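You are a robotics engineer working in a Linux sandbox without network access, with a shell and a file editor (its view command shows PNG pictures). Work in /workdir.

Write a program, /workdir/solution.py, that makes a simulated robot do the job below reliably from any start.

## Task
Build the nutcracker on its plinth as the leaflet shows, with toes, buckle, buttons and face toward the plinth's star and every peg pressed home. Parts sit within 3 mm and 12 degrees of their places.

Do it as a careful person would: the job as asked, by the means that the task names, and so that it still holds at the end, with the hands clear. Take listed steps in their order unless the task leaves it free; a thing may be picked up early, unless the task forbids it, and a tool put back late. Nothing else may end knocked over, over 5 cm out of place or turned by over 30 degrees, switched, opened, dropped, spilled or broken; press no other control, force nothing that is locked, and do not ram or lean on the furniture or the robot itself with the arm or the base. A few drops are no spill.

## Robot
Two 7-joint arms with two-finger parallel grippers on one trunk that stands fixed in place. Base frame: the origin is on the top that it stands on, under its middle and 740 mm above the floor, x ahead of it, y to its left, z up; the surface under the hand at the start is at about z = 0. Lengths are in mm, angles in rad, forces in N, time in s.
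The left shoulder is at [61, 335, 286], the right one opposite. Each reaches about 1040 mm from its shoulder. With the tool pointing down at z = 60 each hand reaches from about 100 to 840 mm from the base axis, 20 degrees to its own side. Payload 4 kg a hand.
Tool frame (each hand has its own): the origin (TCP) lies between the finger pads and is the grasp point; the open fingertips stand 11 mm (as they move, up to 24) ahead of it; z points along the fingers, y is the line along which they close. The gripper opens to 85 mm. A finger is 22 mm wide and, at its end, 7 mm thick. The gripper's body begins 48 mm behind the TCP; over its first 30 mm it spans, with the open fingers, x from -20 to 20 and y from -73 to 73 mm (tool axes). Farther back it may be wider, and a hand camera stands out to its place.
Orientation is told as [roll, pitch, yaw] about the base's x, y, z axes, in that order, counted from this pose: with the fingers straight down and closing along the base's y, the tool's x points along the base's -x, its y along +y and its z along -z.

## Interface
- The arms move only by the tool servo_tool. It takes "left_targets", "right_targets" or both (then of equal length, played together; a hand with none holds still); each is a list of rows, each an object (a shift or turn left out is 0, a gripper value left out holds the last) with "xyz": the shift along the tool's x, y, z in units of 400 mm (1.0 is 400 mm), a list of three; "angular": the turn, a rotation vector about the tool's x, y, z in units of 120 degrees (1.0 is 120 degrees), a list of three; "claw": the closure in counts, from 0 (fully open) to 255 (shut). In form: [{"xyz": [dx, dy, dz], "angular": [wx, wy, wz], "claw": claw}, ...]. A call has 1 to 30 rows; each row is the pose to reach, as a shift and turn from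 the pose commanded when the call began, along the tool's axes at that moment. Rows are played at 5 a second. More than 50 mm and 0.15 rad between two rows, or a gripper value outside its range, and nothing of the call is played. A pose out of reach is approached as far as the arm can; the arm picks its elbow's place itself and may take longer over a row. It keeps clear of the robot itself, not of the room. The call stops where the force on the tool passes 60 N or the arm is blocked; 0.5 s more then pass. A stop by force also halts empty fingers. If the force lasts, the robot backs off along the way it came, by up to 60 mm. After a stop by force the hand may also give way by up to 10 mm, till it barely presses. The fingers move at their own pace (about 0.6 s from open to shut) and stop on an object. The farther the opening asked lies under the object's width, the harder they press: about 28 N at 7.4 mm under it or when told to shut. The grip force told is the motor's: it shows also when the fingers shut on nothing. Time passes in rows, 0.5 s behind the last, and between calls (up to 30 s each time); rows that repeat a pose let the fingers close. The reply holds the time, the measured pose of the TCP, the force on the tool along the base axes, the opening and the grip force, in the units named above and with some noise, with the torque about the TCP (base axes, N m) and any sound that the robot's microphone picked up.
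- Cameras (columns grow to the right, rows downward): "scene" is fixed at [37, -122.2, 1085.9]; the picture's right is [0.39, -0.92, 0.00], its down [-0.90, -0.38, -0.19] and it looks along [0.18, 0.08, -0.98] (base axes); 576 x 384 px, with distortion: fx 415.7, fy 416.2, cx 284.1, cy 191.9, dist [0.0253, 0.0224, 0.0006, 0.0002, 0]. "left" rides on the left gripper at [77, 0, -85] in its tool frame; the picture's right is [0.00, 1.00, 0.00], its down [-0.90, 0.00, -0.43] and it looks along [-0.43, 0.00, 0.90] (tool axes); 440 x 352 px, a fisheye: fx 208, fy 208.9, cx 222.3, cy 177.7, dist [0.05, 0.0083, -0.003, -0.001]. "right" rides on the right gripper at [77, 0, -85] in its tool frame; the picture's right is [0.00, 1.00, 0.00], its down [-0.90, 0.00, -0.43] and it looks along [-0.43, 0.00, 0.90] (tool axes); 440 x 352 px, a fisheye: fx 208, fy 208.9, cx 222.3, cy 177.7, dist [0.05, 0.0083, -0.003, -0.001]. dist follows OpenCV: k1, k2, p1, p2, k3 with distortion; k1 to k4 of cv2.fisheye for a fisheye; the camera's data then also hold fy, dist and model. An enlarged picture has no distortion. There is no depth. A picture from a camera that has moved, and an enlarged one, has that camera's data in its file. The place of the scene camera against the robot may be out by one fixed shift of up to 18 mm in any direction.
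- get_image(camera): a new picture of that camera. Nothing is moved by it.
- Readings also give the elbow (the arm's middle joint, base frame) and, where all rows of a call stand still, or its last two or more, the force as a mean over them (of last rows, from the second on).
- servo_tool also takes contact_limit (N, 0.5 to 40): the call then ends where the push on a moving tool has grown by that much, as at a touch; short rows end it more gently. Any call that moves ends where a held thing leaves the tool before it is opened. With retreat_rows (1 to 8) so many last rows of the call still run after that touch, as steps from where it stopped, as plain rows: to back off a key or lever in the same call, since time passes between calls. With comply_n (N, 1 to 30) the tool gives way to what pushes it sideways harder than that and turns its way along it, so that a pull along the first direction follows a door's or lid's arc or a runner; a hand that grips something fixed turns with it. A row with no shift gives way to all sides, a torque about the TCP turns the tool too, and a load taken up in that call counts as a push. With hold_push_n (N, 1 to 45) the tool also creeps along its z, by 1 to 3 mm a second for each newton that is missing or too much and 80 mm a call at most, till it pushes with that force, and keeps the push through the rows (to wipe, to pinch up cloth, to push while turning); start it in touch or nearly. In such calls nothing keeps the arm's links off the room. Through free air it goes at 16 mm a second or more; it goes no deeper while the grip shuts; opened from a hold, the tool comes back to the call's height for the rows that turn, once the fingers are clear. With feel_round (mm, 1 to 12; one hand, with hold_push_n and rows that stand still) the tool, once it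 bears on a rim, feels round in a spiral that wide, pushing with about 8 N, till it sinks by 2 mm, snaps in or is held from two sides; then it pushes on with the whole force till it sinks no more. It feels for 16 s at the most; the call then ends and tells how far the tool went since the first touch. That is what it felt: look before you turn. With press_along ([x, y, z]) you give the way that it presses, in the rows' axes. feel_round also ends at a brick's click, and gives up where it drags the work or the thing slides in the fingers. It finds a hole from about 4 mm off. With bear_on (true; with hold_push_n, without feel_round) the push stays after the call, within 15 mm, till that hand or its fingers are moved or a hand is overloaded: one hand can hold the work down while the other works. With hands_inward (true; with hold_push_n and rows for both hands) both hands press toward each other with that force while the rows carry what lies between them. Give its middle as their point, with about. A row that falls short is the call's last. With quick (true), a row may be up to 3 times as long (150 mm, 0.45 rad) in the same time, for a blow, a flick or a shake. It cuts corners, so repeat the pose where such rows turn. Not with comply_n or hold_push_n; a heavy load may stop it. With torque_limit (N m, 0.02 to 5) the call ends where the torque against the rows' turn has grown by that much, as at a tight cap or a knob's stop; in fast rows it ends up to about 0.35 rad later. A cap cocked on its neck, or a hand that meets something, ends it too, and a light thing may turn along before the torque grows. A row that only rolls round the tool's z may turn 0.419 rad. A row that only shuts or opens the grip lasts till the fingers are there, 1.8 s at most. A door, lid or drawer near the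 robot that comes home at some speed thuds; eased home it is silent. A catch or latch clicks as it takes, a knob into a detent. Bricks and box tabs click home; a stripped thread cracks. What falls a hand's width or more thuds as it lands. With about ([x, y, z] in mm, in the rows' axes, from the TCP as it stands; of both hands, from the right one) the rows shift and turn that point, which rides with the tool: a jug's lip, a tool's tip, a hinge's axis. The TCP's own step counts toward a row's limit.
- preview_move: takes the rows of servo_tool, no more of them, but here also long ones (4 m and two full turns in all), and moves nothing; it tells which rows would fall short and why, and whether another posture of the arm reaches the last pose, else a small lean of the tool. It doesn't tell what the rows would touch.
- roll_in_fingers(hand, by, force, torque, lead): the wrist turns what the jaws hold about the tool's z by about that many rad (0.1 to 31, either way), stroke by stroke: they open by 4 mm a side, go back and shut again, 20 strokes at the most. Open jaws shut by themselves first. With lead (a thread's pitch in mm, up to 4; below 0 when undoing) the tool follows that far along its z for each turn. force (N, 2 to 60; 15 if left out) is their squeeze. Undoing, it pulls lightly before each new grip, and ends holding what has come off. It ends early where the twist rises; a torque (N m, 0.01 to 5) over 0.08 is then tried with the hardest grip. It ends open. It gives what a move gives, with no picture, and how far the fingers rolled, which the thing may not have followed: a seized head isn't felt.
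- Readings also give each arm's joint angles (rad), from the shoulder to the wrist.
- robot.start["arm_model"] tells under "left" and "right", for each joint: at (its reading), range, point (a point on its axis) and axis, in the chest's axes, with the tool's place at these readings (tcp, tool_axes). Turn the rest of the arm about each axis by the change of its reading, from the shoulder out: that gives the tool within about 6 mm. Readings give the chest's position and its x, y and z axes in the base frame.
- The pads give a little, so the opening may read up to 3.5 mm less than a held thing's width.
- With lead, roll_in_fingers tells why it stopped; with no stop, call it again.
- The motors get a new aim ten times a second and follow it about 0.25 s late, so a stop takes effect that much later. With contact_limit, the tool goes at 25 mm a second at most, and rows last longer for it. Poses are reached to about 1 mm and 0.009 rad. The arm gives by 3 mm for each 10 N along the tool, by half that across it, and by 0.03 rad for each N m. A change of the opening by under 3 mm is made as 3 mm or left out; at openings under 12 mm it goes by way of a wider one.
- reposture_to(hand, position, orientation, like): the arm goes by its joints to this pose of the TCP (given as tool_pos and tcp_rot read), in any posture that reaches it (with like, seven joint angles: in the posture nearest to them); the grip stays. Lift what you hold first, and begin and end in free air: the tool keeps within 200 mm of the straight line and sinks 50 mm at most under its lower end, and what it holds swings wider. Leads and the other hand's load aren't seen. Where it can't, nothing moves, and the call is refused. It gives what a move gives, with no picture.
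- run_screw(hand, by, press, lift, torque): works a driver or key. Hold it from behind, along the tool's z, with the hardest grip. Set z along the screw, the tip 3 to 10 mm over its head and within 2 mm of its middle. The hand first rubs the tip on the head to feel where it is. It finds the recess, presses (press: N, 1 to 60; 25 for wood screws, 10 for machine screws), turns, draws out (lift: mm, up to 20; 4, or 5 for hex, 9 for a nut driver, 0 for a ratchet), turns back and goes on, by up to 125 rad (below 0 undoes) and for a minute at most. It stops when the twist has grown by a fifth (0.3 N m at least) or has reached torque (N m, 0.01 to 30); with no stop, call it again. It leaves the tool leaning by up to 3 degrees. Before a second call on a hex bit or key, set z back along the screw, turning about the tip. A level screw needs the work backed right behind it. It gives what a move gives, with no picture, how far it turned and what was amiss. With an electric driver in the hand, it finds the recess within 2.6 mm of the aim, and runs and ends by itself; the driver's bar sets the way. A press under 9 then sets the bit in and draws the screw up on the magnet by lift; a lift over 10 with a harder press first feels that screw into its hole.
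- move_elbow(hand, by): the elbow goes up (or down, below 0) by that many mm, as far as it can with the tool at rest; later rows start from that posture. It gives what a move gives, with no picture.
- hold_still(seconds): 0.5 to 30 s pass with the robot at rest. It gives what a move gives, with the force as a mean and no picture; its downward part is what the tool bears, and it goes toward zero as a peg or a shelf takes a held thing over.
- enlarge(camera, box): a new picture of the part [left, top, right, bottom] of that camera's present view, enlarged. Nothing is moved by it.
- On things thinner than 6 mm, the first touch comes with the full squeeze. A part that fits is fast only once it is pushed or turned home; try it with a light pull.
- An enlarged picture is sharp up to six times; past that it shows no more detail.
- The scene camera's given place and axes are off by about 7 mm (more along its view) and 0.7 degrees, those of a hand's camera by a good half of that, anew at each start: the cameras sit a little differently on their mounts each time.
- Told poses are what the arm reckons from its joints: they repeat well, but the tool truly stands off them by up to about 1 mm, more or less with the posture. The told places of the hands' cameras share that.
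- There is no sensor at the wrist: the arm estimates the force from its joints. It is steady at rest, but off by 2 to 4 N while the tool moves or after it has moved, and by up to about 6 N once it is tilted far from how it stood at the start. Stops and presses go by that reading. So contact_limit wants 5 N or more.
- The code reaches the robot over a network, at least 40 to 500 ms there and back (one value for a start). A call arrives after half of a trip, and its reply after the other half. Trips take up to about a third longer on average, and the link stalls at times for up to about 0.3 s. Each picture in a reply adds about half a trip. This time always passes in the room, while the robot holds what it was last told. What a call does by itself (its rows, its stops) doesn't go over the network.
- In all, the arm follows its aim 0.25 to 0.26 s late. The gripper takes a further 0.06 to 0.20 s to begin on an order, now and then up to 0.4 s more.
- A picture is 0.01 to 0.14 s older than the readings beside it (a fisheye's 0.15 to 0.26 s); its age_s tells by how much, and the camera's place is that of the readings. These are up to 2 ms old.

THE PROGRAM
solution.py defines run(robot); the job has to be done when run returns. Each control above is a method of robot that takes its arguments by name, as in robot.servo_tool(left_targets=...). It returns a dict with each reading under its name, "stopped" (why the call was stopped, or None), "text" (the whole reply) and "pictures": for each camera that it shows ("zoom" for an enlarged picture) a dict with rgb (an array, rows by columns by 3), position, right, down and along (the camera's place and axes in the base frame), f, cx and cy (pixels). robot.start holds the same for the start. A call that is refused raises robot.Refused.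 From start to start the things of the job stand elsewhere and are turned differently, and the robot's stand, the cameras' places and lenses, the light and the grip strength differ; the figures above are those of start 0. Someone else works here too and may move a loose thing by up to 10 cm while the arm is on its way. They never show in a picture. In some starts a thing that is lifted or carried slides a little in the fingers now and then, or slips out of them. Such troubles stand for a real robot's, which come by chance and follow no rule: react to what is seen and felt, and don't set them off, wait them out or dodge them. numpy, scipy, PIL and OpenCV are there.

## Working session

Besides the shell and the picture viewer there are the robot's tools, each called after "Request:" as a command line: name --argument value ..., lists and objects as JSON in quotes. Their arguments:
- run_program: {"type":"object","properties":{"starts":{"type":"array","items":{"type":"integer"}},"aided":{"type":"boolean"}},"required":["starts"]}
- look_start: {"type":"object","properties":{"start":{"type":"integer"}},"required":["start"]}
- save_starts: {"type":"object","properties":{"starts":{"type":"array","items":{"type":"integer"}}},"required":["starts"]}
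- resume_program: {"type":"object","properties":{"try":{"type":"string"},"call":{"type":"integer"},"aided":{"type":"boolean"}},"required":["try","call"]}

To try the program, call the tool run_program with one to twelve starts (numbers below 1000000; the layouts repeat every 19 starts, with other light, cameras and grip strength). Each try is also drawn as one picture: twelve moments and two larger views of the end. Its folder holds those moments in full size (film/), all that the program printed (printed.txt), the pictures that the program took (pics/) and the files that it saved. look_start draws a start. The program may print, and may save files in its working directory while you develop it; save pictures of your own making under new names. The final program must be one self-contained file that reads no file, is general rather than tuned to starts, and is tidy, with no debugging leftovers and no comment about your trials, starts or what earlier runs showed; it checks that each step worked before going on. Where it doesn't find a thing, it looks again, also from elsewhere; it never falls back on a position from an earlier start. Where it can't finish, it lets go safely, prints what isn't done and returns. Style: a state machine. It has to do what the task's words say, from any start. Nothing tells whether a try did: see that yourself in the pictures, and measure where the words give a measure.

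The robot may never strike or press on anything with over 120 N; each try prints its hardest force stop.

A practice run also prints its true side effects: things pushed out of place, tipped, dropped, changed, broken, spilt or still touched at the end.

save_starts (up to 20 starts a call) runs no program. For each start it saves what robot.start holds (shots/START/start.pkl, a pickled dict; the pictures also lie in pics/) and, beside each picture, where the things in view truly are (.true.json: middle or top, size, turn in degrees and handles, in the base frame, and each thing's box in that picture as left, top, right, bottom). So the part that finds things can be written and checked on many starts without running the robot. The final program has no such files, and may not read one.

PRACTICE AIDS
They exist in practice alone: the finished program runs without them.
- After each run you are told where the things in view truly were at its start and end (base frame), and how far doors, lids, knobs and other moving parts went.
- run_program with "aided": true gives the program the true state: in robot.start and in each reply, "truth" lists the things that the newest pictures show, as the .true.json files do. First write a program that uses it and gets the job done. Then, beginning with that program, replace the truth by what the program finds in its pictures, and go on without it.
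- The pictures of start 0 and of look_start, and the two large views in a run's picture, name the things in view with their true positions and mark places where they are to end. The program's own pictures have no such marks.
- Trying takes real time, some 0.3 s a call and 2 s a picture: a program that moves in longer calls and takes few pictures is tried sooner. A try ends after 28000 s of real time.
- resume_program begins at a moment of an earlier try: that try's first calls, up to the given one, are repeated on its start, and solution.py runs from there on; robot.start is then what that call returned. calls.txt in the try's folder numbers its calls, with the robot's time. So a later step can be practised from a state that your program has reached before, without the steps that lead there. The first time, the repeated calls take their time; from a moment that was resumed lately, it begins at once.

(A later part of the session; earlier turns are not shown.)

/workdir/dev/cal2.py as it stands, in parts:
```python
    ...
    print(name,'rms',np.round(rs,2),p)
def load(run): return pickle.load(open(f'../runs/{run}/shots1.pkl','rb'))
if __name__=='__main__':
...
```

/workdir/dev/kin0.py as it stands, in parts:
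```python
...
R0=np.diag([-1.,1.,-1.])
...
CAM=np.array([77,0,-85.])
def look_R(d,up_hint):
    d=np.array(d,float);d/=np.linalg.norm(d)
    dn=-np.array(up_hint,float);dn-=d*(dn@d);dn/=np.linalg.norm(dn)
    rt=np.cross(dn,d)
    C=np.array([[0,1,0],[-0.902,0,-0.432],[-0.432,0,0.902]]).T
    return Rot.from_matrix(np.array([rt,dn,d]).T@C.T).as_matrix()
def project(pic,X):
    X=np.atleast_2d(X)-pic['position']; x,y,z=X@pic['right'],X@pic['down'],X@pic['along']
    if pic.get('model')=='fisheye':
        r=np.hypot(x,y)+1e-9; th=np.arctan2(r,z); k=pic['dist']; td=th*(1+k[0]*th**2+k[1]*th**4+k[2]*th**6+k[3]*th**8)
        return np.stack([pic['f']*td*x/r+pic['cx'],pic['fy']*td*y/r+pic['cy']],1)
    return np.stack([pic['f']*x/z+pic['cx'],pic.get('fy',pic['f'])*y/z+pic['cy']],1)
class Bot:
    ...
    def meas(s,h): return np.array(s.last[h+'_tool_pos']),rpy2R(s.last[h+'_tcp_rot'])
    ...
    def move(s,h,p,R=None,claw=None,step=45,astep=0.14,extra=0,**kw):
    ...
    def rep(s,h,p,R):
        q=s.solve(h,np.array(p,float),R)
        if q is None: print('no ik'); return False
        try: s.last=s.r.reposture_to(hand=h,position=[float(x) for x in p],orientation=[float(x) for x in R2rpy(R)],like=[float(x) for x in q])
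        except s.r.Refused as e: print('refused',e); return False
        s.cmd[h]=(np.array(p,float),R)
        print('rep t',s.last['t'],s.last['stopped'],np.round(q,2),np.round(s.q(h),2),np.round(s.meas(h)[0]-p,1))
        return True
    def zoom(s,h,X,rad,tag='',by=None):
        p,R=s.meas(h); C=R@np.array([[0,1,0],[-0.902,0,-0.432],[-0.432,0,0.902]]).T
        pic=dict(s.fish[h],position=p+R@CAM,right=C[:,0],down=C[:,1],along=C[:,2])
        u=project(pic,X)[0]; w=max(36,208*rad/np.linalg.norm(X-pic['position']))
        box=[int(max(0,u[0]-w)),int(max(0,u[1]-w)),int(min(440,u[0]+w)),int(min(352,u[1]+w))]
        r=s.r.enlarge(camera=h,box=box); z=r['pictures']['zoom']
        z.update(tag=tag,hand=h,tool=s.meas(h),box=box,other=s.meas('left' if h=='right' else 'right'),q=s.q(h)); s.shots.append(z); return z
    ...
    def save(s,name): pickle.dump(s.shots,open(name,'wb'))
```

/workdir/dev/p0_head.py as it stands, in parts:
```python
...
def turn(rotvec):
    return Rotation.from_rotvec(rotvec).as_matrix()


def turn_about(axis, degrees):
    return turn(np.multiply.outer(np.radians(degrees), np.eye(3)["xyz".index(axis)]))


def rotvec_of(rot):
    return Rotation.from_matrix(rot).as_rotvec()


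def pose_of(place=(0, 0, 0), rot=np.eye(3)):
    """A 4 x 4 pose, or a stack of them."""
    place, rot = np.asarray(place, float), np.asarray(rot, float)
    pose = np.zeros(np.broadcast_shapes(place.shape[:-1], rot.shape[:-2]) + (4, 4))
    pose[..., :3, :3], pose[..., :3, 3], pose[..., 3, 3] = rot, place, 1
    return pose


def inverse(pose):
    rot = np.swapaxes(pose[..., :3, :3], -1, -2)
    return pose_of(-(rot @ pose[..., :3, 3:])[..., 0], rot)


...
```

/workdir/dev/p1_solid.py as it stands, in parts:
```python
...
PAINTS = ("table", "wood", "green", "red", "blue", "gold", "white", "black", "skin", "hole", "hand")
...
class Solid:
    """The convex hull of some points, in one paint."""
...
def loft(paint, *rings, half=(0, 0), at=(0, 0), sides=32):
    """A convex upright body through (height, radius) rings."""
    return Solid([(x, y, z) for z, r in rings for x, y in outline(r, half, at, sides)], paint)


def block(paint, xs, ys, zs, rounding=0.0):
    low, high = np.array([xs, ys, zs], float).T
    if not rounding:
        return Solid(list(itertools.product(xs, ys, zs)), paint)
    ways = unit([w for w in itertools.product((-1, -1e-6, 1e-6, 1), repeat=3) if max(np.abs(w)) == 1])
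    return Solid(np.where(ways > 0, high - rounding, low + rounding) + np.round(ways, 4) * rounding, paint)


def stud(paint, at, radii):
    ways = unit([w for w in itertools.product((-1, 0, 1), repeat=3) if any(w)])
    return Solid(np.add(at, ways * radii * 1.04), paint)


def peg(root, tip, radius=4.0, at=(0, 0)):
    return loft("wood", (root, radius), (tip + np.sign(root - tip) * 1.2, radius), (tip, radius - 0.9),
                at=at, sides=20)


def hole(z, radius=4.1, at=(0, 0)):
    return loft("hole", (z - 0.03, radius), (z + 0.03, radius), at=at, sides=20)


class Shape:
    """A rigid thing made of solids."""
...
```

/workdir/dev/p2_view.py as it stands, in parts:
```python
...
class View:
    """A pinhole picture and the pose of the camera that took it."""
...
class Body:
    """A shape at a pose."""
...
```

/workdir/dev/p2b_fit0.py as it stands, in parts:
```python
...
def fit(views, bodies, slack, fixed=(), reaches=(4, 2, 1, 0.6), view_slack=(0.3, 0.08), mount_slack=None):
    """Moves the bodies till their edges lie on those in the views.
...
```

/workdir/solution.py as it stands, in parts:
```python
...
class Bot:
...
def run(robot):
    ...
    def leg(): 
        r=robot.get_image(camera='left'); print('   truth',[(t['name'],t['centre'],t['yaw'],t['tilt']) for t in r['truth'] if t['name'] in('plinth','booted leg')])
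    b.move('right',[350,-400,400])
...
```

```bash
cd /workdir/dev
cat > p1b_parts.py <<'E'

def mirrored(solids):
    return [Solid(s.corners * [-1, 1, 1], PAINTS[s.paint]) for s in solids]


def plinth_solids():
    rays = [Solid([(r * np.sin(a + da), y, 12 + r * np.cos(a + da)) for y in (-50, -50.8)
                   for r, da in ((0, 0), (3.3, -np.pi / 5), (8, 0), (3.3, np.pi / 5))], "gold")
            for a in np.arange(5) * 2 * np.pi / 5]
    holes = [hole(24, at=at) for at in ((-13, 12), (13, 12), (44, -22), (-41, -15))]
    return [loft("green", (0, 7), (24, 7), half=(63, 43), sides=16)] + holes + rays


def leg_solids():
    return [peg(0, -10), loft("black", (0, 10.4), (8, 10.4), (12.8, 9.4)), loft("black", (12.8, 9.4), (29, 10.8)),
            loft("gold", (29, 11.15), (33, 11.15)), loft("white", (33, 9.45), (62, 11)), peg(62, 72),
            block("black", (-7.9, 7.9), (-22, 0), (0, 10), 3.2)]


def waist_solids():
    return [loft("blue", (0, 21), (11, 21), half=(10, 0)), loft("blue", (11, 20), (15, 20), half=(10, 0)),
            loft("black", (15, 19), (26, 19), half=(10, 0)), block("gold", (-7, 7), (-20, -18), (15.7, 25.3)),
            block("black", (-4.5, 4.5), (-20.1, -18), (18, 23)),
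            hole(0, at=(-13, 0)), hole(0, at=(13, 0)), hole(26, at=(-9, 0)), hole(26, at=(9, 0))]


def coat_solids():
    half = [peg(0, -10, at=(9, 0)), block("hole", (20.4, 25.6), (-5.1, 5.1), (47.97, 48.03))]
    half += [stud("gold", (10, -20, z), (2.5, 1.5, 2.5)) for z in (10, 22, 34)]
    braids = [block("white", (-8, 8), (-20.5, -19), (z - 0.8, z + 0.8)) for z in (10, 22, 34)]
    return [loft("red", (0, 20), (48, 20), half=(11, 0)), hole(48)] + half + mirrored(half) + braids


def head_solids():
    hair = [(r * np.cos(a), r * np.sin(a), z) for z, r in ((10, 16.7), (12, 17.9), (39, 17.9), (39.9, 16.9))
            for a in np.radians(np.linspace(-16, 196, 21))]
    half = [stud("white", (7.2, -15, 31), (3, 2, 3.3)), stud("black", (7.2, -16.5, 31), (1.9, 1, 1.9)),
            Solid([(11, -16, 23.3), (8, -16, 19.8), (11, -13, 23.3), (8, -14, 19.8), (0, -18, 23), (0, -18, 20)],
                  "black")]
    return [peg(0, -10), loft("skin", (0, 10), (10, 10)), loft("skin", (10, 15), (11.7, 17), (40, 17)), hole(40, 4.2),
            Solid(hair, "white"), block("white", (-7, 7), (-18.5, -11), (2, 14), 1),
            block("red", (-7, 7), (-17.6, -14), (14.5, 19.6)), block("white", (-5.8, 5.8), (-17.9, -14), (15.2, 19)),
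            Solid([(-2, -16, 23), (2, -16, 23), (0, -20.5, 23), (0, -16.5, 31)], "skin")] + half + mirrored(half)


def hat_solids():
    return [peg(0, -10), loft("black", (0, 19.4), (3, 19.4)), loft("black", (3, 18), (42, 20)),
            loft("gold", (4, 18.9), (9, 18.9)), loft("gold", (37, 20.2), (41, 20.2)), hole(42, 3.3)]


def plume_solids():
    return [peg(0, -9, 3), loft("red", (3, 7.55), (7, 7.55), sides=20),
            loft("white", (0, 4.7), (3, 7.3), (10, 7.4), (16, 7.1), (22.5, 5.1), (27, 1.3), sides=20)]


def drum_solids():
    return [peg(0, -10), loft("red", (0.05, 15.1), (4, 15.1)), loft("blue", (0, 14.8), (26, 14.8)),
            loft("red", (22, 15.1), (25.95, 15.1)), loft("white", (25, 13.7), (26.2, 13.7))]


def shoulder_solids():
    tenon = [(x * (2.5 - cut), y * (5 - cut), z) for x in (-1, 1) for y in (-1, 1)
             for z, cut in ((0, 0), (-10.4, 0), (-11.5, 0.9))]
    return [block("gold", (-7, 27), (-9, 9), (0, 6), 1.9), Solid(tenon, "wood")]


def straight_arm_solids():
    limb = dict(at=(18, 0), sides=20)
    return shoulder_solids() + [
        loft("red", (0, 8.4), (-37, 7.1), **limb), loft("gold", (-37, 7.4), (-42, 7.4), **limb),
        loft("white", (-42, 5), (-45, 6.8), (-50, 6.8), (-54, 3.8), **limb)]


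def bent_arm_solids():
    return mirrored(shoulder_solids() + [
        loft("red", (0, 8.4), (-42, 7), at=(18, 0), sides=20), block("red", (12.5, 23.5), (-18.4, 0), (-42, -31), 1.8),
        loft("white", (-43, 9), (-31, 9), at=(18, -27), sides=20), hole(-31, 5.1, (18, -27))])


def staff_solids():
    return [loft("gold", (-12, 2.5), (-10.5, 3.45), (150, 3.45), sides=16),
            loft("gold", (150, 4.8), (153.5, 7), (163, 7), (174, 1.5), sides=16)]


def board_solids(holes):
    return [block("wood", (-135, 135), (-110, 110), (0, 15))] + [hole(15, radius, at) for at, radius in holes]


def rack_solids():
    return [block("wood", (-76, -14), (48, 72), (15, 73)), block("wood", (83, 107), (48, 72), (15, 40))]

E
cat > exp_common.py <<'E'
SH={n:Shape(globals()[n+'_solids']()) for n in 'plinth leg waist coat head hat plume drum straight_arm bent_arm staff'.split()}
C0=Rotation.from_matrix(np.array([[0,1,0],[-0.9027,0,-0.4303],[-0.4303,0,0.9027]]).T).as_matrix()
MOUNT0=pose_of([77,0,-85],C0)
def fingers(w):
    tip=11+np.sqrt(57.5**2-(37-(85-w)/2)**2)-44
    return Shape([block('hand',(-11,11),sorted((s*w/2,s*(w/2+7))),(tip-38,tip)) for s in(-1,1)]+[block('hand',(-8,8),sorted((s*(w/2+7),s*(w/2+16))),(tip-50,tip-6)) for s in(-1,1)])
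def rz(a): return turn_about('z',a)
def short(r,h): return f"t={r['t']} p={r[h+'_tool_pos']} F={r[h+'_force']} w={r[h+'_grip_width']} {(r['stopped'] or '')[:20]} {[v for k,v in r.items() if 'sound' in k or 'heard' in k]}"
E
cat > exp1.py <<'E'
def run(robot):
    b=Bot(robot); h='left'; o='right'
    M={'left':MOUNT0@pose_of([2.2,-2.29,-.77],turn(np.radians([-.27,-.08,-.36]))),'right':MOUNT0@pose_of([1.81,.26,5.47],turn(np.radians([-.51,-.19,-.04])))}
    def truth(): 
        r=robot.get_image(camera='scene'); print('   truth',[(t['name'],t['centre'],t['yaw'],t['tilt']) for t in r['truth'] if t['name'] in('plinth','booted leg')])
    PL=Body(SH['plinth'],pose_of([346.5,-25.5,0],rz(-169)))
    goal=lambda: PL.pose@pose_of([13,12,24])
    X=goal()[:3,3]+[0,0,30]
    az,el=np.radians([-100,25]); d=-np.array([np.cos(az)*np.cos(el),np.sin(az)*np.cos(el),np.sin(el)]); R=look_R(d,[0,0,-1])
    b.rep(o,[350,-300,350],rz(-90)@R0); b.move(o,X-d*250-R@CAM,R)
    R=rz(-180)@R0; c=np.array([315.5,285,0])
    b.rep(h,c+[0,0,330],R); b.move(h,c+[0,0,120],claw=100); b.move(h,c+[0,0,66],step=10,extra=1)
    r=b.move(h,c+[0,0,66],claw=255,extra=3); print(short(r,h))
    G=inverse(pose_of(*b.meas(h)))@pose_of([315.5,285,15],rz(-90))
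    b.move(h,c+[0,0,200])
    T=goal()@inverse(G); b.move(h,T[:3,3]+[0,0,120],T[:3,:3]); b.move(h,T[:3,3]+[0,0,16],extra=2)
    def measure():
        b.last=robot.hold_still(seconds=.5)
        Tt=pose_of(*b.meas(h)); L=Body(SH['leg'],Tt@G); hid=[Body(fingers(22),Tt)]
        views=[View(z,pose_of(*z['tool'])@M[k],hiders=hid) for k in(h,o) for z in [b.zoom(k,X,75)]]
        out=[]
        for vs in(views[:1],views[1:],views):
            L.pose=Tt@G; vs=[View(dict(rgb=v.rgb,f=v.f,cx=v.middle[0],cy=v.middle[1]),v.pose,hiders=hid) for v in vs]; P2=Body(PL.shape,PL.pose)
            f,cov,_=fit(vs,[L,P2],[[2,2,2,2,2,3],[.3,.3,.3,.05,.05,.3]],view_slack=(1,.1))
            rel=inverse(P2.pose@pose_of([13,12,24]))@L.pose
            print('  rel',np.round(rel[:3,3],2),np.round(np.degrees(rotvec_of(rel[:3,:3])),2),np.round(f[...,0]/f[...,1],2).tolist())
        return rel,Tt
    rel,Tt=measure()
    T=goal()@inverse(rel)@inverse(goal())@Tt   # told tool pose for home
    G=inverse(T)@goal(); print(np.round(T[:3,3],2))
    for k in range(4):
        r=b.move(h,T[:3,3]+[0,0,13+k*.01],T[:3,:3],extra=2); print('jit',np.round(b.meas(h)[0]-T[:3,3],1),np.round(np.degrees(rotvec_of(b.meas(h)[1]@T[:3,:3].T)),2))
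    measure()
    for k in range(5):
        e=b.meas(h)[0]-T[:3,3]; e[2]=0
        r=b.move(h,b.cmd[h][0]-e,extra=2); print('corr',np.round(b.meas(h)[0]-T[:3,3],1),np.round(b.cmd[h][0]-T[:3,3],1))
    def rp(r): return f"{np.round(b.meas(h)[0]-T[:3,3],1)} F={r[h+'_force']} {(r['stopped'] or '')[:20]}"
    for off in ((0,0),(1,0),(0,1),(-1.6,0),(0,-1.6)):
        Q=T[:3,3]+[*off,0]
        b.move(h,Q+[0,0,13],extra=1)
        r=b.move(h,Q+[0,0,4],step=1.5,contact_limit=6); print('off',off,rp(r))
        b.move(h,[*b.cmd[h][0][:2],T[2,3]+13],step=5)
    measure()
    b.move(h,T[:3,3]+[0,0,13],extra=1); r=b.move(h,T[:3,3]+[0,0,7],step=1.5,contact_limit=6)
    for k in range(22):
        r=b.move(h,b.cmd[h][0]-[0,0,1],extra=2); print('push',round(b.cmd[h][0][2]-T[2,3],1),rp(r),[x for x in r if not x.startswith(('left','right','chest'))][3:-2])
        if abs(r[h+'_force'][2])>40 or r['stopped']: break
    truth()
    for k in range(10):
        r=b.move(h,b.cmd[h][0]+[0,0,3],extra=2); print('pull',rp(r))
    truth()
    b.save('shots1.pkl')
E
cat kin0.py p0_head.py p1_solid.py p1b_parts.py p2_view.py p2b_fit0.py exp_common.py exp1.py | sed 's/^def project(pic/def project(pic/' > ../solution.py; python3 -c "import runpy;runpy.run_path('../solution.py')"
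```

```text
(no output)
```

Request:
run_program --starts '[15]' --aided true

```text
start 15: the program ran to its end; ended at 113 s after 78 calls; force stops 0; side effects: nutcracker leg is still touched; picture: runs/008_start15/film.png
truly, at the start (base frame, mm): plinth middle [347.0, -26.0, 12.0], turned -169.0 degrees; belted waist middle [380.0, 176.0, 28.0], turned -20.0 degrees; bent arm middle [422.0, -241.0, 54.0], turned -90.0 degrees; straight arm middle [435.0, -309.0, 49.0], turned -90.0 degrees; long staff middle [436.0, -415.0, 96.0], turned -90.0 degrees; booted leg middle [174.0, 147.0, 10.0], turned 150.0 degrees; booted leg middle [310.0, 285.0, 46.0], turned -90.0 degrees; buttoned coat middle [543.0, 260.0, 20.0], turned -103.0 degrees; bearded head middle [425.0, 330.0, 30.0], turned -90.0 degrees; tall hat middle [315.0, -230.0, 31.0], turned -90.0 degrees; hat plume middle [253.0, -331.0, 8.0], turned 158.0 degrees; toy drum middle [157.0, -343.0, 18.0], turned 113.0 degrees; head board middle [375.0, -320.0, 37.0], turned -90.0 degrees; nutcracker leaflet middle [611.0, -48.0, 133.0], turned -90.0 degrees; body board middle [375.0, 250.0, 8.0], turned -90.0 degrees
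truly, at the end (base frame, mm): plinth middle [346.0, -25.0, 30.0], turned -170.0 degrees; belted waist middle [380.0, 176.0, 28.0], turned -20.0 degrees; bent arm middle [422.0, -241.0, 54.0], turned -90.0 degrees; straight arm middle [435.0, -309.0, 49.0], turned -90.0 degrees; long staff middle [436.0, -415.0, 96.0], turned -90.0 degrees; booted leg middle [174.0, 147.0, 10.0], turned 150.0 degrees; booted leg middle [335.0, -34.0, 75.0], turned -170.0 degrees; buttoned coat middle [543.0, 260.0, 20.0], turned -103.0 degrees; bearded head middle [425.0, 330.0, 30.0], turned -90.0 degrees; tall hat middle [315.0, -230.0, 31.0], turned -90.0 degrees; hat plume middle [253.0, -331.0, 8.0], turned 158.0 degrees; toy drum middle [157.0, -343.0, 18.0], turned 113.0 degrees; head board middle [375.0, -320.0, 37.0], turned -90.0 degrees; nutcracker leaflet middle [611.0, -48.0, 133.0], turned -90.0 degrees; body board middle [375.0, 250.0, 8.0], turned -90.0 degrees
: the force on the tool changed by as much as was asked; the commanded pose now lies on the row's line, as far along as the tool got
off (-1.6, 0) [-0.3 -0.   7.1] F=[1.1, 1.0, 1.8] stopped in row 6 (le
STOP stopped in row 6 (left hand): the force on the tool changed by as much as was asked; the commanded pose now lies on the row's line, as far along as the tool got
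off (0, -1.6) [-0.6 -1.5  9.8] F=[0.1, -0.8, 1.4] stopped in row 6 (le
  rel [ 0.77  1.39 12.56] [0.65 0.1  0.63] [[0.84], [1.0]]
  rel [ 0.53  1.34 12.71] [ 0.62 -0.11 -0.72] [[0.76], [0.85]]
  rel [ 0.68  1.54 12.95] [ 0.49  0.05 -0.64] [[0.86, 0.77], [1.0, 0.85]]
push 6.0 [-0.1 -0.6  7.5] F=[-0.8, 0.7, 4.7]  []
push 5.0 [-0.  -0.3  7.4] F=[-1.1, -0.2, 5.0]  []
push 4.0 [-0.1 -0.5  6.6] F=[-1.2, 0.1, 5.1]  []
push 3.0 [-0.1 -0.4  5.7] F=[-1.7, -0.7, 6.7]  []
push 2.0 [-0.1 -0.4  5.6] F=[-1.7, -0.6, 6.7]  []
push 1.0 [-0.1 -0.5  5.3] F=[-1.9, -0.1, 9.1]  []
push 0.0 [-0.  -0.5  5. ] F=[-2.0, 0.1, 10.8]  []
push -1.0 [-0.  -0.5  4.5] F=[-2.3, 0.3, 12.9]  []
push -2.0 [ 0.1 -0.4  4.3] F=[-2.7, 1.6, 15.0]  []
push -3.0 [ 0.1 -0.5  4.3] F=[-2.8, 1.9, 15.7]  []
push -4.0 [ 0.2 -0.5  3.9] F=[-2.8, 2.0, 17.1]  []
push -5.0 [-0.1 -0.6  3.2] F=[-2.2, 1.7, 19.3]  []
push -6.0 [ 0.4 -1.5  3. ] F=[-1.7, 1.9, 18.9]  []
push -7.0 [ 0.2 -1.7 -0.2] F=[-2.6, 1.0, 14.5]  ['heard']
push -8.0 [ 0.2 -1.9 -0.9] F=[-3.7, 0.0, 15.4]  []
push -9.0 [ 0.2 -1.9 -0.9] F=[-3.9, 0.3, 16.6]  []
push -10.0 [ 0.2 -1.9 -0.9] F=[-4.4, 0.9, 18.7]  []
push -11.0 [ 0.2 -1.9 -1.2] F=[-4.6, 1.2, 20.2]  []
push -12.0 [ 0.5 -1.6 -2.2] F=[-3.2, 0.5, 22.0]  []
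push -13.0 [ 0.3 -1.9 -3.6] F=[-4.1, 1.9, 21.7]  []
push -14.0 [ 0.4 -1.7 -4.6] F=[-3.9, 1.5, 22.0]  []
push -15.0 [ 0.4 -1.7 -4.7] F=[-4.0, 1.6, 21.9]  []
   truth [('plinth', [347.0, -26.0, 12.0], -169.0, 0), ('booted leg', [174.0, 147.0, 10.0], 150.0, 89), ('booted leg', [335.0, -36.0, 55.0], -170.0, 1)]
pull [ 0.4 -1.7 -4.7] F=[-3.3, 0.8, 18.2] 
pull [ 0.4 -1.6 -4.7] F=[-2.0, -1.3, 9.9] 
pull [ 0.4 -1.6 -4.7] F=[-1.0, -2.8, 3.8] 
pull [-0.5  0.7 -4.7] F=[-0.2, -0.6, -3.5] 
pull [ 0.1  0.5 -1.8] F=[0.3, -0.2, -6.4] 
pull [-0.3  0.4  1.4] F=[0.1, 0.7, -4.8] 
pull [-0.4  0.2  3.4] F=[-1.0, 0.6, -6.3] 
pull [-0.5 -0.2  6.8] F=[-0.9, -0.3, -5.7] 
pull [ 0.3 -0.2 12.1] F=[0.0, -0.7, -4.8] 
pull [-0.  -0.1 14.7] F=[-0.7, -0.9, -5.3] 
   truth [('plinth', [346.0, -25.0, 30.0], -170.0, 4), ('booted leg', [174.0, 147.0, 10.0], 150.0, 89), ('booted leg', [335.0, -34.0, 75.0], -170.0, 1)]
```

```bash
cd /workdir; cat runs/008*/printed.txt | cut -c1-200 | head -34
```

```text
rep t 4.0 None [-0.55 -0.04 -0.62  1.75 -0.02  1.42  1.51] [-0.62 -0.04 -0.68  1.74 -0.02  1.43  1.52] [-0.2 -0.1  0.3]
rep t 16.7 None [ 0.12 -0.11 -0.04  1.89 -0.    1.36 -0.16] [ 0.11 -0.11 -0.06  1.89 -0.    1.36 -0.16] [ 0.2 -0.6  0.3]
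t=22.4 p=[315.8, 285.1, 66.3] F=[-1.2, -0.2, 1.3] w=22.1  []
  rel [ 0.09 -0.74 15.66] [ 0.41 -0.07  0.92] [[0.83], [1.0]]
  rel [ 0.09 -0.72 15.9 ] [ 0.27 -0.24 -0.1 ] [[0.77], [0.85]]
  rel [ 0.1  -0.68 15.94] [ 0.24 -0.14  0.  ] [[0.84, 0.77], [1.0, 0.85]]
[335.84 -40.89  75.36]
jit [ 0.2 -0.  12.6] [-0.27  0.1   0.  ]
jit [ 0.2  0.1 12.6] [-0.27  0.1   0.  ]
jit [ 0.2  0.1 12.6] [-0.27  0.1   0.  ]
jit [ 0.2  0.1 12.6] [-0.27  0.1   0.  ]
  rel [-0.12 -0.25 12.68] [ 0.51 -0.06  0.66] [[0.86], [1.0]]
  rel [-0.16 -0.3  12.94] [ 0.33 -0.28 -0.07] [[0.78], [0.84]]
  rel [-0.12 -0.2  13.03] [ 0.27 -0.14  0.1 ] [[0.85, 0.78], [1.0, 0.84]]
corr [ 0.2  0.1 12.6] [-0.2 -0.1 13. ]
corr [-0.1 -0.6 12.7] [-0.3 -0.2 13. ]
corr [ 0.3  0.4 12.8] [-0.2  0.4 13. ]
corr [ 0.3  0.4 12.7] [-0.4  0.1 13. ]
corr [-1.  -0.2 12.7] [-0.7 -0.3 13. ]
STOP stopped in row 6 (left hand): the force on the tool changed by as much as was asked; the commanded pose now lies on the row's line, as far along as the tool got
off (0, 0) [ 0.4 -0.   7.4] F=[-0.6, -0.9, 0.0] stopped in row 6 (le
STOP stopped in row 6 (left hand): the force on the tool changed by as much as was asked; the commanded pose now lies on the row's line, as far along as the tool got
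off (1, 0) [ 0.2 -0.2  7. ] F=[-1.4, 1.5, 1.2] stopped in row 6 (le
off (0, 1) [0.1 0.5 6.9] F=[-1.4, 0.4, 6.6] 
STOP stopped in row 6 (left hand): the force on the tool changed by as much as was asked; the commanded pose now lies on the row's line, as far along as the tool got
off (-1.6, 0) [-0.3 -0.   7.1] F=[1.1, 1.0, 1.8] stopped in row 6 (le
STOP stopped in row 6 (left hand): the force on the tool changed by as much as was asked; the commanded pose now lies on the row's line, as far along as the tool got
off (0, -1.6) [-0.6 -1.5  9.8] F=[0.1, -0.8, 1.4] stopped in row 6 (le
  rel [ 0.77  1.39 12.56] [0.65 0.1  0.63] [[0.84], [1.0]]
  rel [ 0.53  1.34 12.71] [ 0.62 -0.11 -0.72] [[0.76], [0.85]]
  rel [ 0.68  1.54 12.95] [ 0.49  0.05 -0.64] [[0.86, 0.77], [1.0, 0.85]]
push 6.0 [-0.1 -0.6  7.5] F=[-0.8, 0.7, 4.7]  []
push 5.0 [-0.  -0.3  7.4] F=[-1.1, -0.2, 5.0]  []
push 4.0 [-0.1 -0.5  6.6] F=[-1.2, 0.1, 5.1]  []
```

```bash
cd /workdir; ls; ls dev; wc -l dev/*.py
```

```text
dev
lib0.py
mont.py
pics
runs
shots
solution.py
start0
tab.py
v
cal.pkl
cal0.py
cal1.py
cal2.py
cal3.py
cal_left1.npy
dv.py
exp1.py
exp_common.py
kin0.py
models0.py
p0_head.py
p1_solid.py
p1b_parts.py
p2_view.py
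p2b_fit0.py
show.py
   42 dev/cal0.py
   32 dev/cal1.py
   53 dev/cal2.py
   33 dev/cal3.py
   19 dev/dv.py
   52 dev/exp1.py
    8 dev/exp_common.py
  105 dev/kin0.py
   51 dev/models0.py
   69 dev/p0_head.py
  119 dev/p1_solid.py
   91 dev/p1b_parts.py
   85 dev/p2_view.py
   82 dev/p2b_fit0.py
   14 dev/show.py
  855 total
```

```bash
cd /workdir/dev; cat p0_head.py p1_solid.py p1b_parts.py
```

```text
"""Builds the wooden nutcracker on its plinth with two arms and their hand cameras."""
import itertools

import cv2
import numpy as np
from scipy.spatial import ConvexHull
from scipy.spatial.transform import Rotation

HANDS = ("left", "right")
UP = np.array([0.0, 0.0, 1.0])


# ---------------------------------------------------------------- rigid transforms

def unit(v):
    v = np.asarray(v, float)
    return v / (np.linalg.norm(v, axis=-1, keepdims=True) + 1e-12)


def turn(rotvec):
    return Rotation.from_rotvec(rotvec).as_matrix()


def turn_about(axis, degrees):
    return turn(np.multiply.outer(np.radians(degrees), np.eye(3)["xyz".index(axis)]))


def rotvec_of(rot):
    return Rotation.from_matrix(rot).as_rotvec()


def pose_of(place=(0, 0, 0), rot=np.eye(3)):
    """A 4 x 4 pose, or a stack of them."""
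    place, rot = np.asarray(place, float), np.asarray(rot, float)
    pose = np.zeros(np.broadcast_shapes(place.shape[:-1], rot.shape[:-2]) + (4, 4))
    pose[..., :3, :3], pose[..., :3, 3], pose[..., 3, 3] = rot, place, 1
    return pose


def inverse(pose):
    rot = np.swapaxes(pose[..., :3, :3], -1, -2)
    return pose_of(-(rot @ pose[..., :3, 3:])[..., 0], rot)


def carry(pose, points):
    return np.asarray(points, float) @ np.swapaxes(pose[..., :3, :3], -1, -2) + (
        pose[..., None, :3, 3] if np.ndim(points) > 1 else pose[..., :3, 3])


def shifted(pose, by):
    return pose_of(pose[..., :3, 3] + by, pose[..., :3, :3])


def nudged(pose, twist, pivot):
    """The pose, shifted and turned about a pivot, all in the base frame."""
    rot = turn(twist[..., 3:])
    place = (rot @ (pose[..., :3, 3] - pivot)[..., None])[..., 0] + pivot + twist[..., :3]
    return pose_of(place, rot @ pose[..., :3, :3])


def degrees_between(a, b):
    return np.degrees(np.arccos(np.clip(np.sum(unit(a) * unit(b), -1), -1, 1)))


def gap_between(a, b):
    """Distance (mm) and angle (degrees) between two poses."""
    return (np.linalg.norm(a[:3, 3] - b[:3, 3]),
            np.degrees(np.linalg.norm(rotvec_of(a[:3, :3].T @ b[:3, :3]))))


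# ---------------------------------------------------------------- shapes

PAINTS = ("table", "wood", "green", "red", "blue", "gold", "white", "black", "skin", "hole", "hand")
PAINT = {name: index for index, name in enumerate(PAINTS)}
NOTHING = len(PAINTS)


class Solid:
    """The convex hull of some points, in one paint."""

    def __init__(self, points, paint):
        points = np.unique(np.round(np.asarray(points, float), 6), axis=0)
        hull = ConvexHull(points)
        self.paint = PAINT[paint]
        self.corners = points[hull.vertices]
        self.triangles, self.triangle_normals = points[hull.simplices], hull.equations[:, :3]
        _, first = np.unique(np.round(hull.equations, 4) + 0.0, axis=0, return_index=True)
        self.planes = hull.equations[first]
        self.centre = (points.min(0) + points.max(0)) / 2
        self.radius = np.linalg.norm(points - self.centre, axis=1).max() + 1e-3
        face, corner = np.nonzero(hull.neighbors > np.arange(len(hull.simplices))[:, None])
        normals = hull.equations[np.stack([face, hull.neighbors[face, corner]], 1), :3]
        ends = points[hull.simplices[face[:, None], (corner[:, None] + [1, 2]) % 3]]
        bent = np.sum(normals[:, 0] * normals[:, 1], 1) < 0.9999
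        self.edges, self.edge_normals = ends[bent], normals[bent]


def outline(radius, half=(0, 0), at=(0, 0), sides=32):
    """A circle, or a rectangle of that half size grown by the radius."""
    angle = (np.arange(sides) + 0.5) * 2 * np.pi / sides
    way = np.stack([np.cos(angle), np.sin(angle)], 1)
    grow = 1 / np.cos(np.pi / sides) if any(half) else 1 + (np.pi / sides) ** 2 / 3
    return way * radius * grow + np.sign(way) * half + at


def loft(paint, *rings, half=(0, 0), at=(0, 0), sides=32):
    """A convex upright body through (height, radius) rings."""
    return Solid([(x, y, z) for z, r in rings for x, y in outline(r, half, at, sides)], paint)


def block(paint, xs, ys, zs, rounding=0.0):
    low, high = np.array([xs, ys, zs], float).T
    if not rounding:
        return Solid(list(itertools.product(xs, ys, zs)), paint)
    ways = unit([w for w in itertools.product((-1, -1e-6, 1e-6, 1), repeat=3) if max(np.abs(w)) == 1])
    return Solid(np.where(ways > 0, high - rounding, low + rounding) + np.round(ways, 4) * rounding, paint)


def stud(paint, at, radii):
    ways = unit([w for w in itertools.product((-1, 0, 1), repeat=3) if any(w)])
    return Solid(np.add(at, ways * radii * 1.04), paint)


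def peg(root, tip, radius=4.0, at=(0, 0)):
    return loft("wood", (root, radius), (tip + np.sign(root - tip) * 1.2, radius), (tip, radius - 0.9),
                at=at, sides=20)


def hole(z, radius=4.1, at=(0, 0)):
    return loft("hole", (z - 0.03, radius), (z + 0.03, radius), at=at, sides=20)


class Shape:
    """A rigid thing made of solids."""

    def __init__(self, solids):
        self.solids = solids
        self.corners = np.concatenate([s.corners for s in solids])
        self.centre = (self.corners.min(0) + self.corners.max(0)) / 2
        self.radius = np.linalg.norm(self.corners - self.centre, axis=1).max()
        self.edges = np.concatenate([s.edges for s in solids])
        self.edge_normals = np.concatenate([s.edge_normals for s in solids])
        self.sharp = np.sum(self.edge_normals[:, 0] * self.edge_normals[:, 1], 1) < 0.6
        self._skins = {}

    def cast(self, origin, rays):
        """Distance, paint and normal of what unit rays from one origin meet first."""
        depth, paint = np.full(len(rays), np.inf), np.full(len(rays), NOTHING)
        normal = np.zeros((len(rays), 3))
        for solid in self.solids:
            to = solid.centre - origin
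            near = np.nonzero(to @ to - (rays @ to) ** 2 < solid.radius ** 2)[0]
            if not len(near):
                continue
            slope = rays[near] @ solid.planes[:, :3].T
            reach = -(solid.planes[:, :3] @ origin + solid.planes[:, 3]) / np.where(slope == 0, 1e-12, slope)
            entries = np.where(slope < 0, reach, -np.inf)
            face = entries.argmax(1)
            entry = entries[np.arange(len(near)), face]
            hit = (entry > 0) & (entry < np.where(slope >= 0, reach, np.inf).min(1)) & (entry < depth[near])
            near = near[hit]
            depth[near], paint[near], normal[near] = entry[hit], solid.paint, solid.planes[face[hit], :3]
        return depth, paint, normal

    def distance(self, points):
        """About how far points lie outside (below 0: inside)."""
        return np.min([(points @ s.planes[:, :3].T + s.planes[:, 3]).max(-1) for s in self.solids], 0)

    def skin(self, count):
        """About so many points spread over the outside: places, normals, paints and the area of each."""
        if count not in self._skins:
            random = np.random.default_rng(0)
            triangles = np.concatenate([s.triangles for s in self.solids])
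            normals = np.concatenate([s.triangle_normals for s in self.solids])
            paints = np.concatenate([[s.paint] * len(s.triangles) for s in self.solids])
            areas = np.linalg.norm(np.cross(*np.moveaxis(triangles[:, 1:] - triangles[:, :1], 1, 0)), axis=1) / 2
            drawn = count * 8
            pick = np.searchsorted(np.cumsum(areas), (np.arange(drawn) + 0.5) / drawn * areas.sum())
            points = np.einsum("nk,nkd->nd", random.dirichlet((1, 1, 1), drawn), triangles[pick])
            outer = np.nonzero(self.distance(points + normals[pick] * 0.02) > 0)[0]
            chosen, apart = [], np.full(len(outer), np.inf)
            for _ in range(count):
                chosen.append(outer[apart.argmax()])
                apart = np.minimum(apart, np.sum((points[outer] - points[chosen[-1]]) ** 2, 1))
            self._skins[count] = (points[chosen], normals[pick[chosen]], paints[pick[chosen]],
                                  areas.sum() * len(outer) / drawn / count)
        return self._skins[count]


def mirrored(solids):
    return [Solid(s.corners * [-1, 1, 1], PAINTS[s.paint]) for s in solids]


def plinth_solids():
    rays = [Solid([(r * np.sin(a + da), y, 12 + r * np.cos(a + da)) for y in (-50, -50.8)
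                   for r, da in ((0, 0), (3.3, -np.pi / 5), (8, 0), (3.3, np.pi / 5))], "gold")
            for a in np.arange(5) * 2 * np.pi / 5]
    holes = [hole(24, at=at) for at in ((-13, 12), (13, 12), (44, -22), (-41, -15))]
    return [loft("green", (0, 7), (24, 7), half=(63, 43), sides=16)] + holes + rays


def leg_solids():
    return [peg(0, -10), loft("black", (0, 10.4), (8, 10.4), (12.8, 9.4)), loft("black", (12.8, 9.4), (29, 10.8)),
            loft("gold", (29, 11.15), (33, 11.15)), loft("white", (33, 9.45), (62, 11)), peg(62, 72),
            block("black", (-7.9, 7.9), (-22, 0), (0, 10), 3.2)]


def waist_solids():
    return [loft("blue", (0, 21), (11, 21), half=(10, 0)), loft("blue", (11, 20), (15, 20), half=(10, 0)),
            loft("black", (15, 19), (26, 19), half=(10, 0)), block("gold", (-7, 7), (-20, -18), (15.7, 25.3)),
            block("black", (-4.5, 4.5), (-20.1, -18), (18, 23)),
            hole(0, at=(-13, 0)), hole(0, at=(13, 0)), hole(26, at=(-9, 0)), hole(26, at=(9, 0))]


def coat_solids():
    half = [peg(0, -10, at=(9, 0)), block("hole", (20.4, 25.6), (-5.1, 5.1), (47.97, 48.03))]
    half += [stud("gold", (10, -20, z), (2.5, 1.5, 2.5)) for z in (10, 22, 34)]
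    braids = [block("white", (-8, 8), (-20.5, -19), (z - 0.8, z + 0.8)) for z in (10, 22, 34)]
    return [loft("red", (0, 20), (48, 20), half=(11, 0)), hole(48)] + half + mirrored(half) + braids


def head_solids():
    hair = [(r * np.cos(a), r * np.sin(a), z) for z, r in ((10, 16.7), (12, 17.9), (39, 17.9), (39.9, 16.9))
            for a in np.radians(np.linspace(-16, 196, 21))]
    half = [stud("white", (7.2, -15, 31), (3, 2, 3.3)), stud("black", (7.2, -16.5, 31), (1.9, 1, 1.9)),
            Solid([(11, -16, 23.3), (8, -16, 19.8), (11, -13, 23.3), (8, -14, 19.8), (0, -18, 23), (0, -18, 20)],
                  "black")]
    return [peg(0, -10), loft("skin", (0, 10), (10, 10)), loft("skin", (10, 15), (11.7, 17), (40, 17)), hole(40, 4.2),
            Solid(hair, "white"), block("white", (-7, 7), (-18.5, -11), (2, 14), 1),
            block("red", (-7, 7), (-17.6, -14), (14.5, 19.6)), block("white", (-5.8, 5.8), (-17.9, -14), (15.2, 19)),
            Solid([(-2, -16, 23), (2, -16, 23), (0, -20.5, 23), (0, -16.5, 31)], "skin")] + half + mirrored(half)


def hat_solids():
    return [peg(0, -10), loft("black", (0, 19.4), (3, 19.4)), loft("black", (3, 18), (42, 20)),
            loft("gold", (4, 18.9), (9, 18.9)), loft("gold", (37, 20.2), (41, 20.2)), hole(42, 3.3)]


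def plume_solids():
    return [peg(0, -9, 3), loft("red", (3, 7.55), (7, 7.55), sides=20),
            loft("white", (0, 4.7), (3, 7.3), (10, 7.4), (16, 7.1), (22.5, 5.1), (27, 1.3), sides=20)]


def drum_solids():
    return [peg(0, -10), loft("red", (0.05, 15.1), (4, 15.1)), loft("blue", (0, 14.8), (26, 14.8)),
            loft("red", (22, 15.1), (25.95, 15.1)), loft("white", (25, 13.7), (26.2, 13.7))]


def shoulder_solids():
    tenon = [(x * (2.5 - cut), y * (5 - cut), z) for x in (-1, 1) for y in (-1, 1)
             for z, cut in ((0, 0), (-10.4, 0), (-11.5, 0.9))]
    return [block("gold", (-7, 27), (-9, 9), (0, 6), 1.9), Solid(tenon, "wood")]


def straight_arm_solids():
    limb = dict(at=(18, 0), sides=20)
    return shoulder_solids() + [
        loft("red", (0, 8.4), (-37, 7.1), **limb), loft("gold", (-37, 7.4), (-42, 7.4), **limb),
        loft("white", (-42, 5), (-45, 6.8), (-50, 6.8), (-54, 3.8), **limb)]


def bent_arm_solids():
    return mirrored(shoulder_solids() + [
        loft("red", (0, 8.4), (-42, 7), at=(18, 0), sides=20), block("red", (12.5, 23.5), (-18.4, 0), (-42, -31), 1.8),
        loft("white", (-43, 9), (-31, 9), at=(18, -27), sides=20), hole(-31, 5.1, (18, -27))])


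def staff_solids():
    return [loft("gold", (-12, 2.5), (-10.5, 3.45), (150, 3.45), sides=16),
            loft("gold", (150, 4.8), (153.5, 7), (163, 7), (174, 1.5), sides=16)]


def board_solids(holes):
    return [block("wood", (-135, 135), (-110, 110), (0, 15))] + [hole(15, radius, at) for at, radius in holes]


def rack_solids():
    return [block("wood", (-76, -14), (48, 72), (15, 73)), block("wood", (83, 107), (48, 72), (15, 40))]
```

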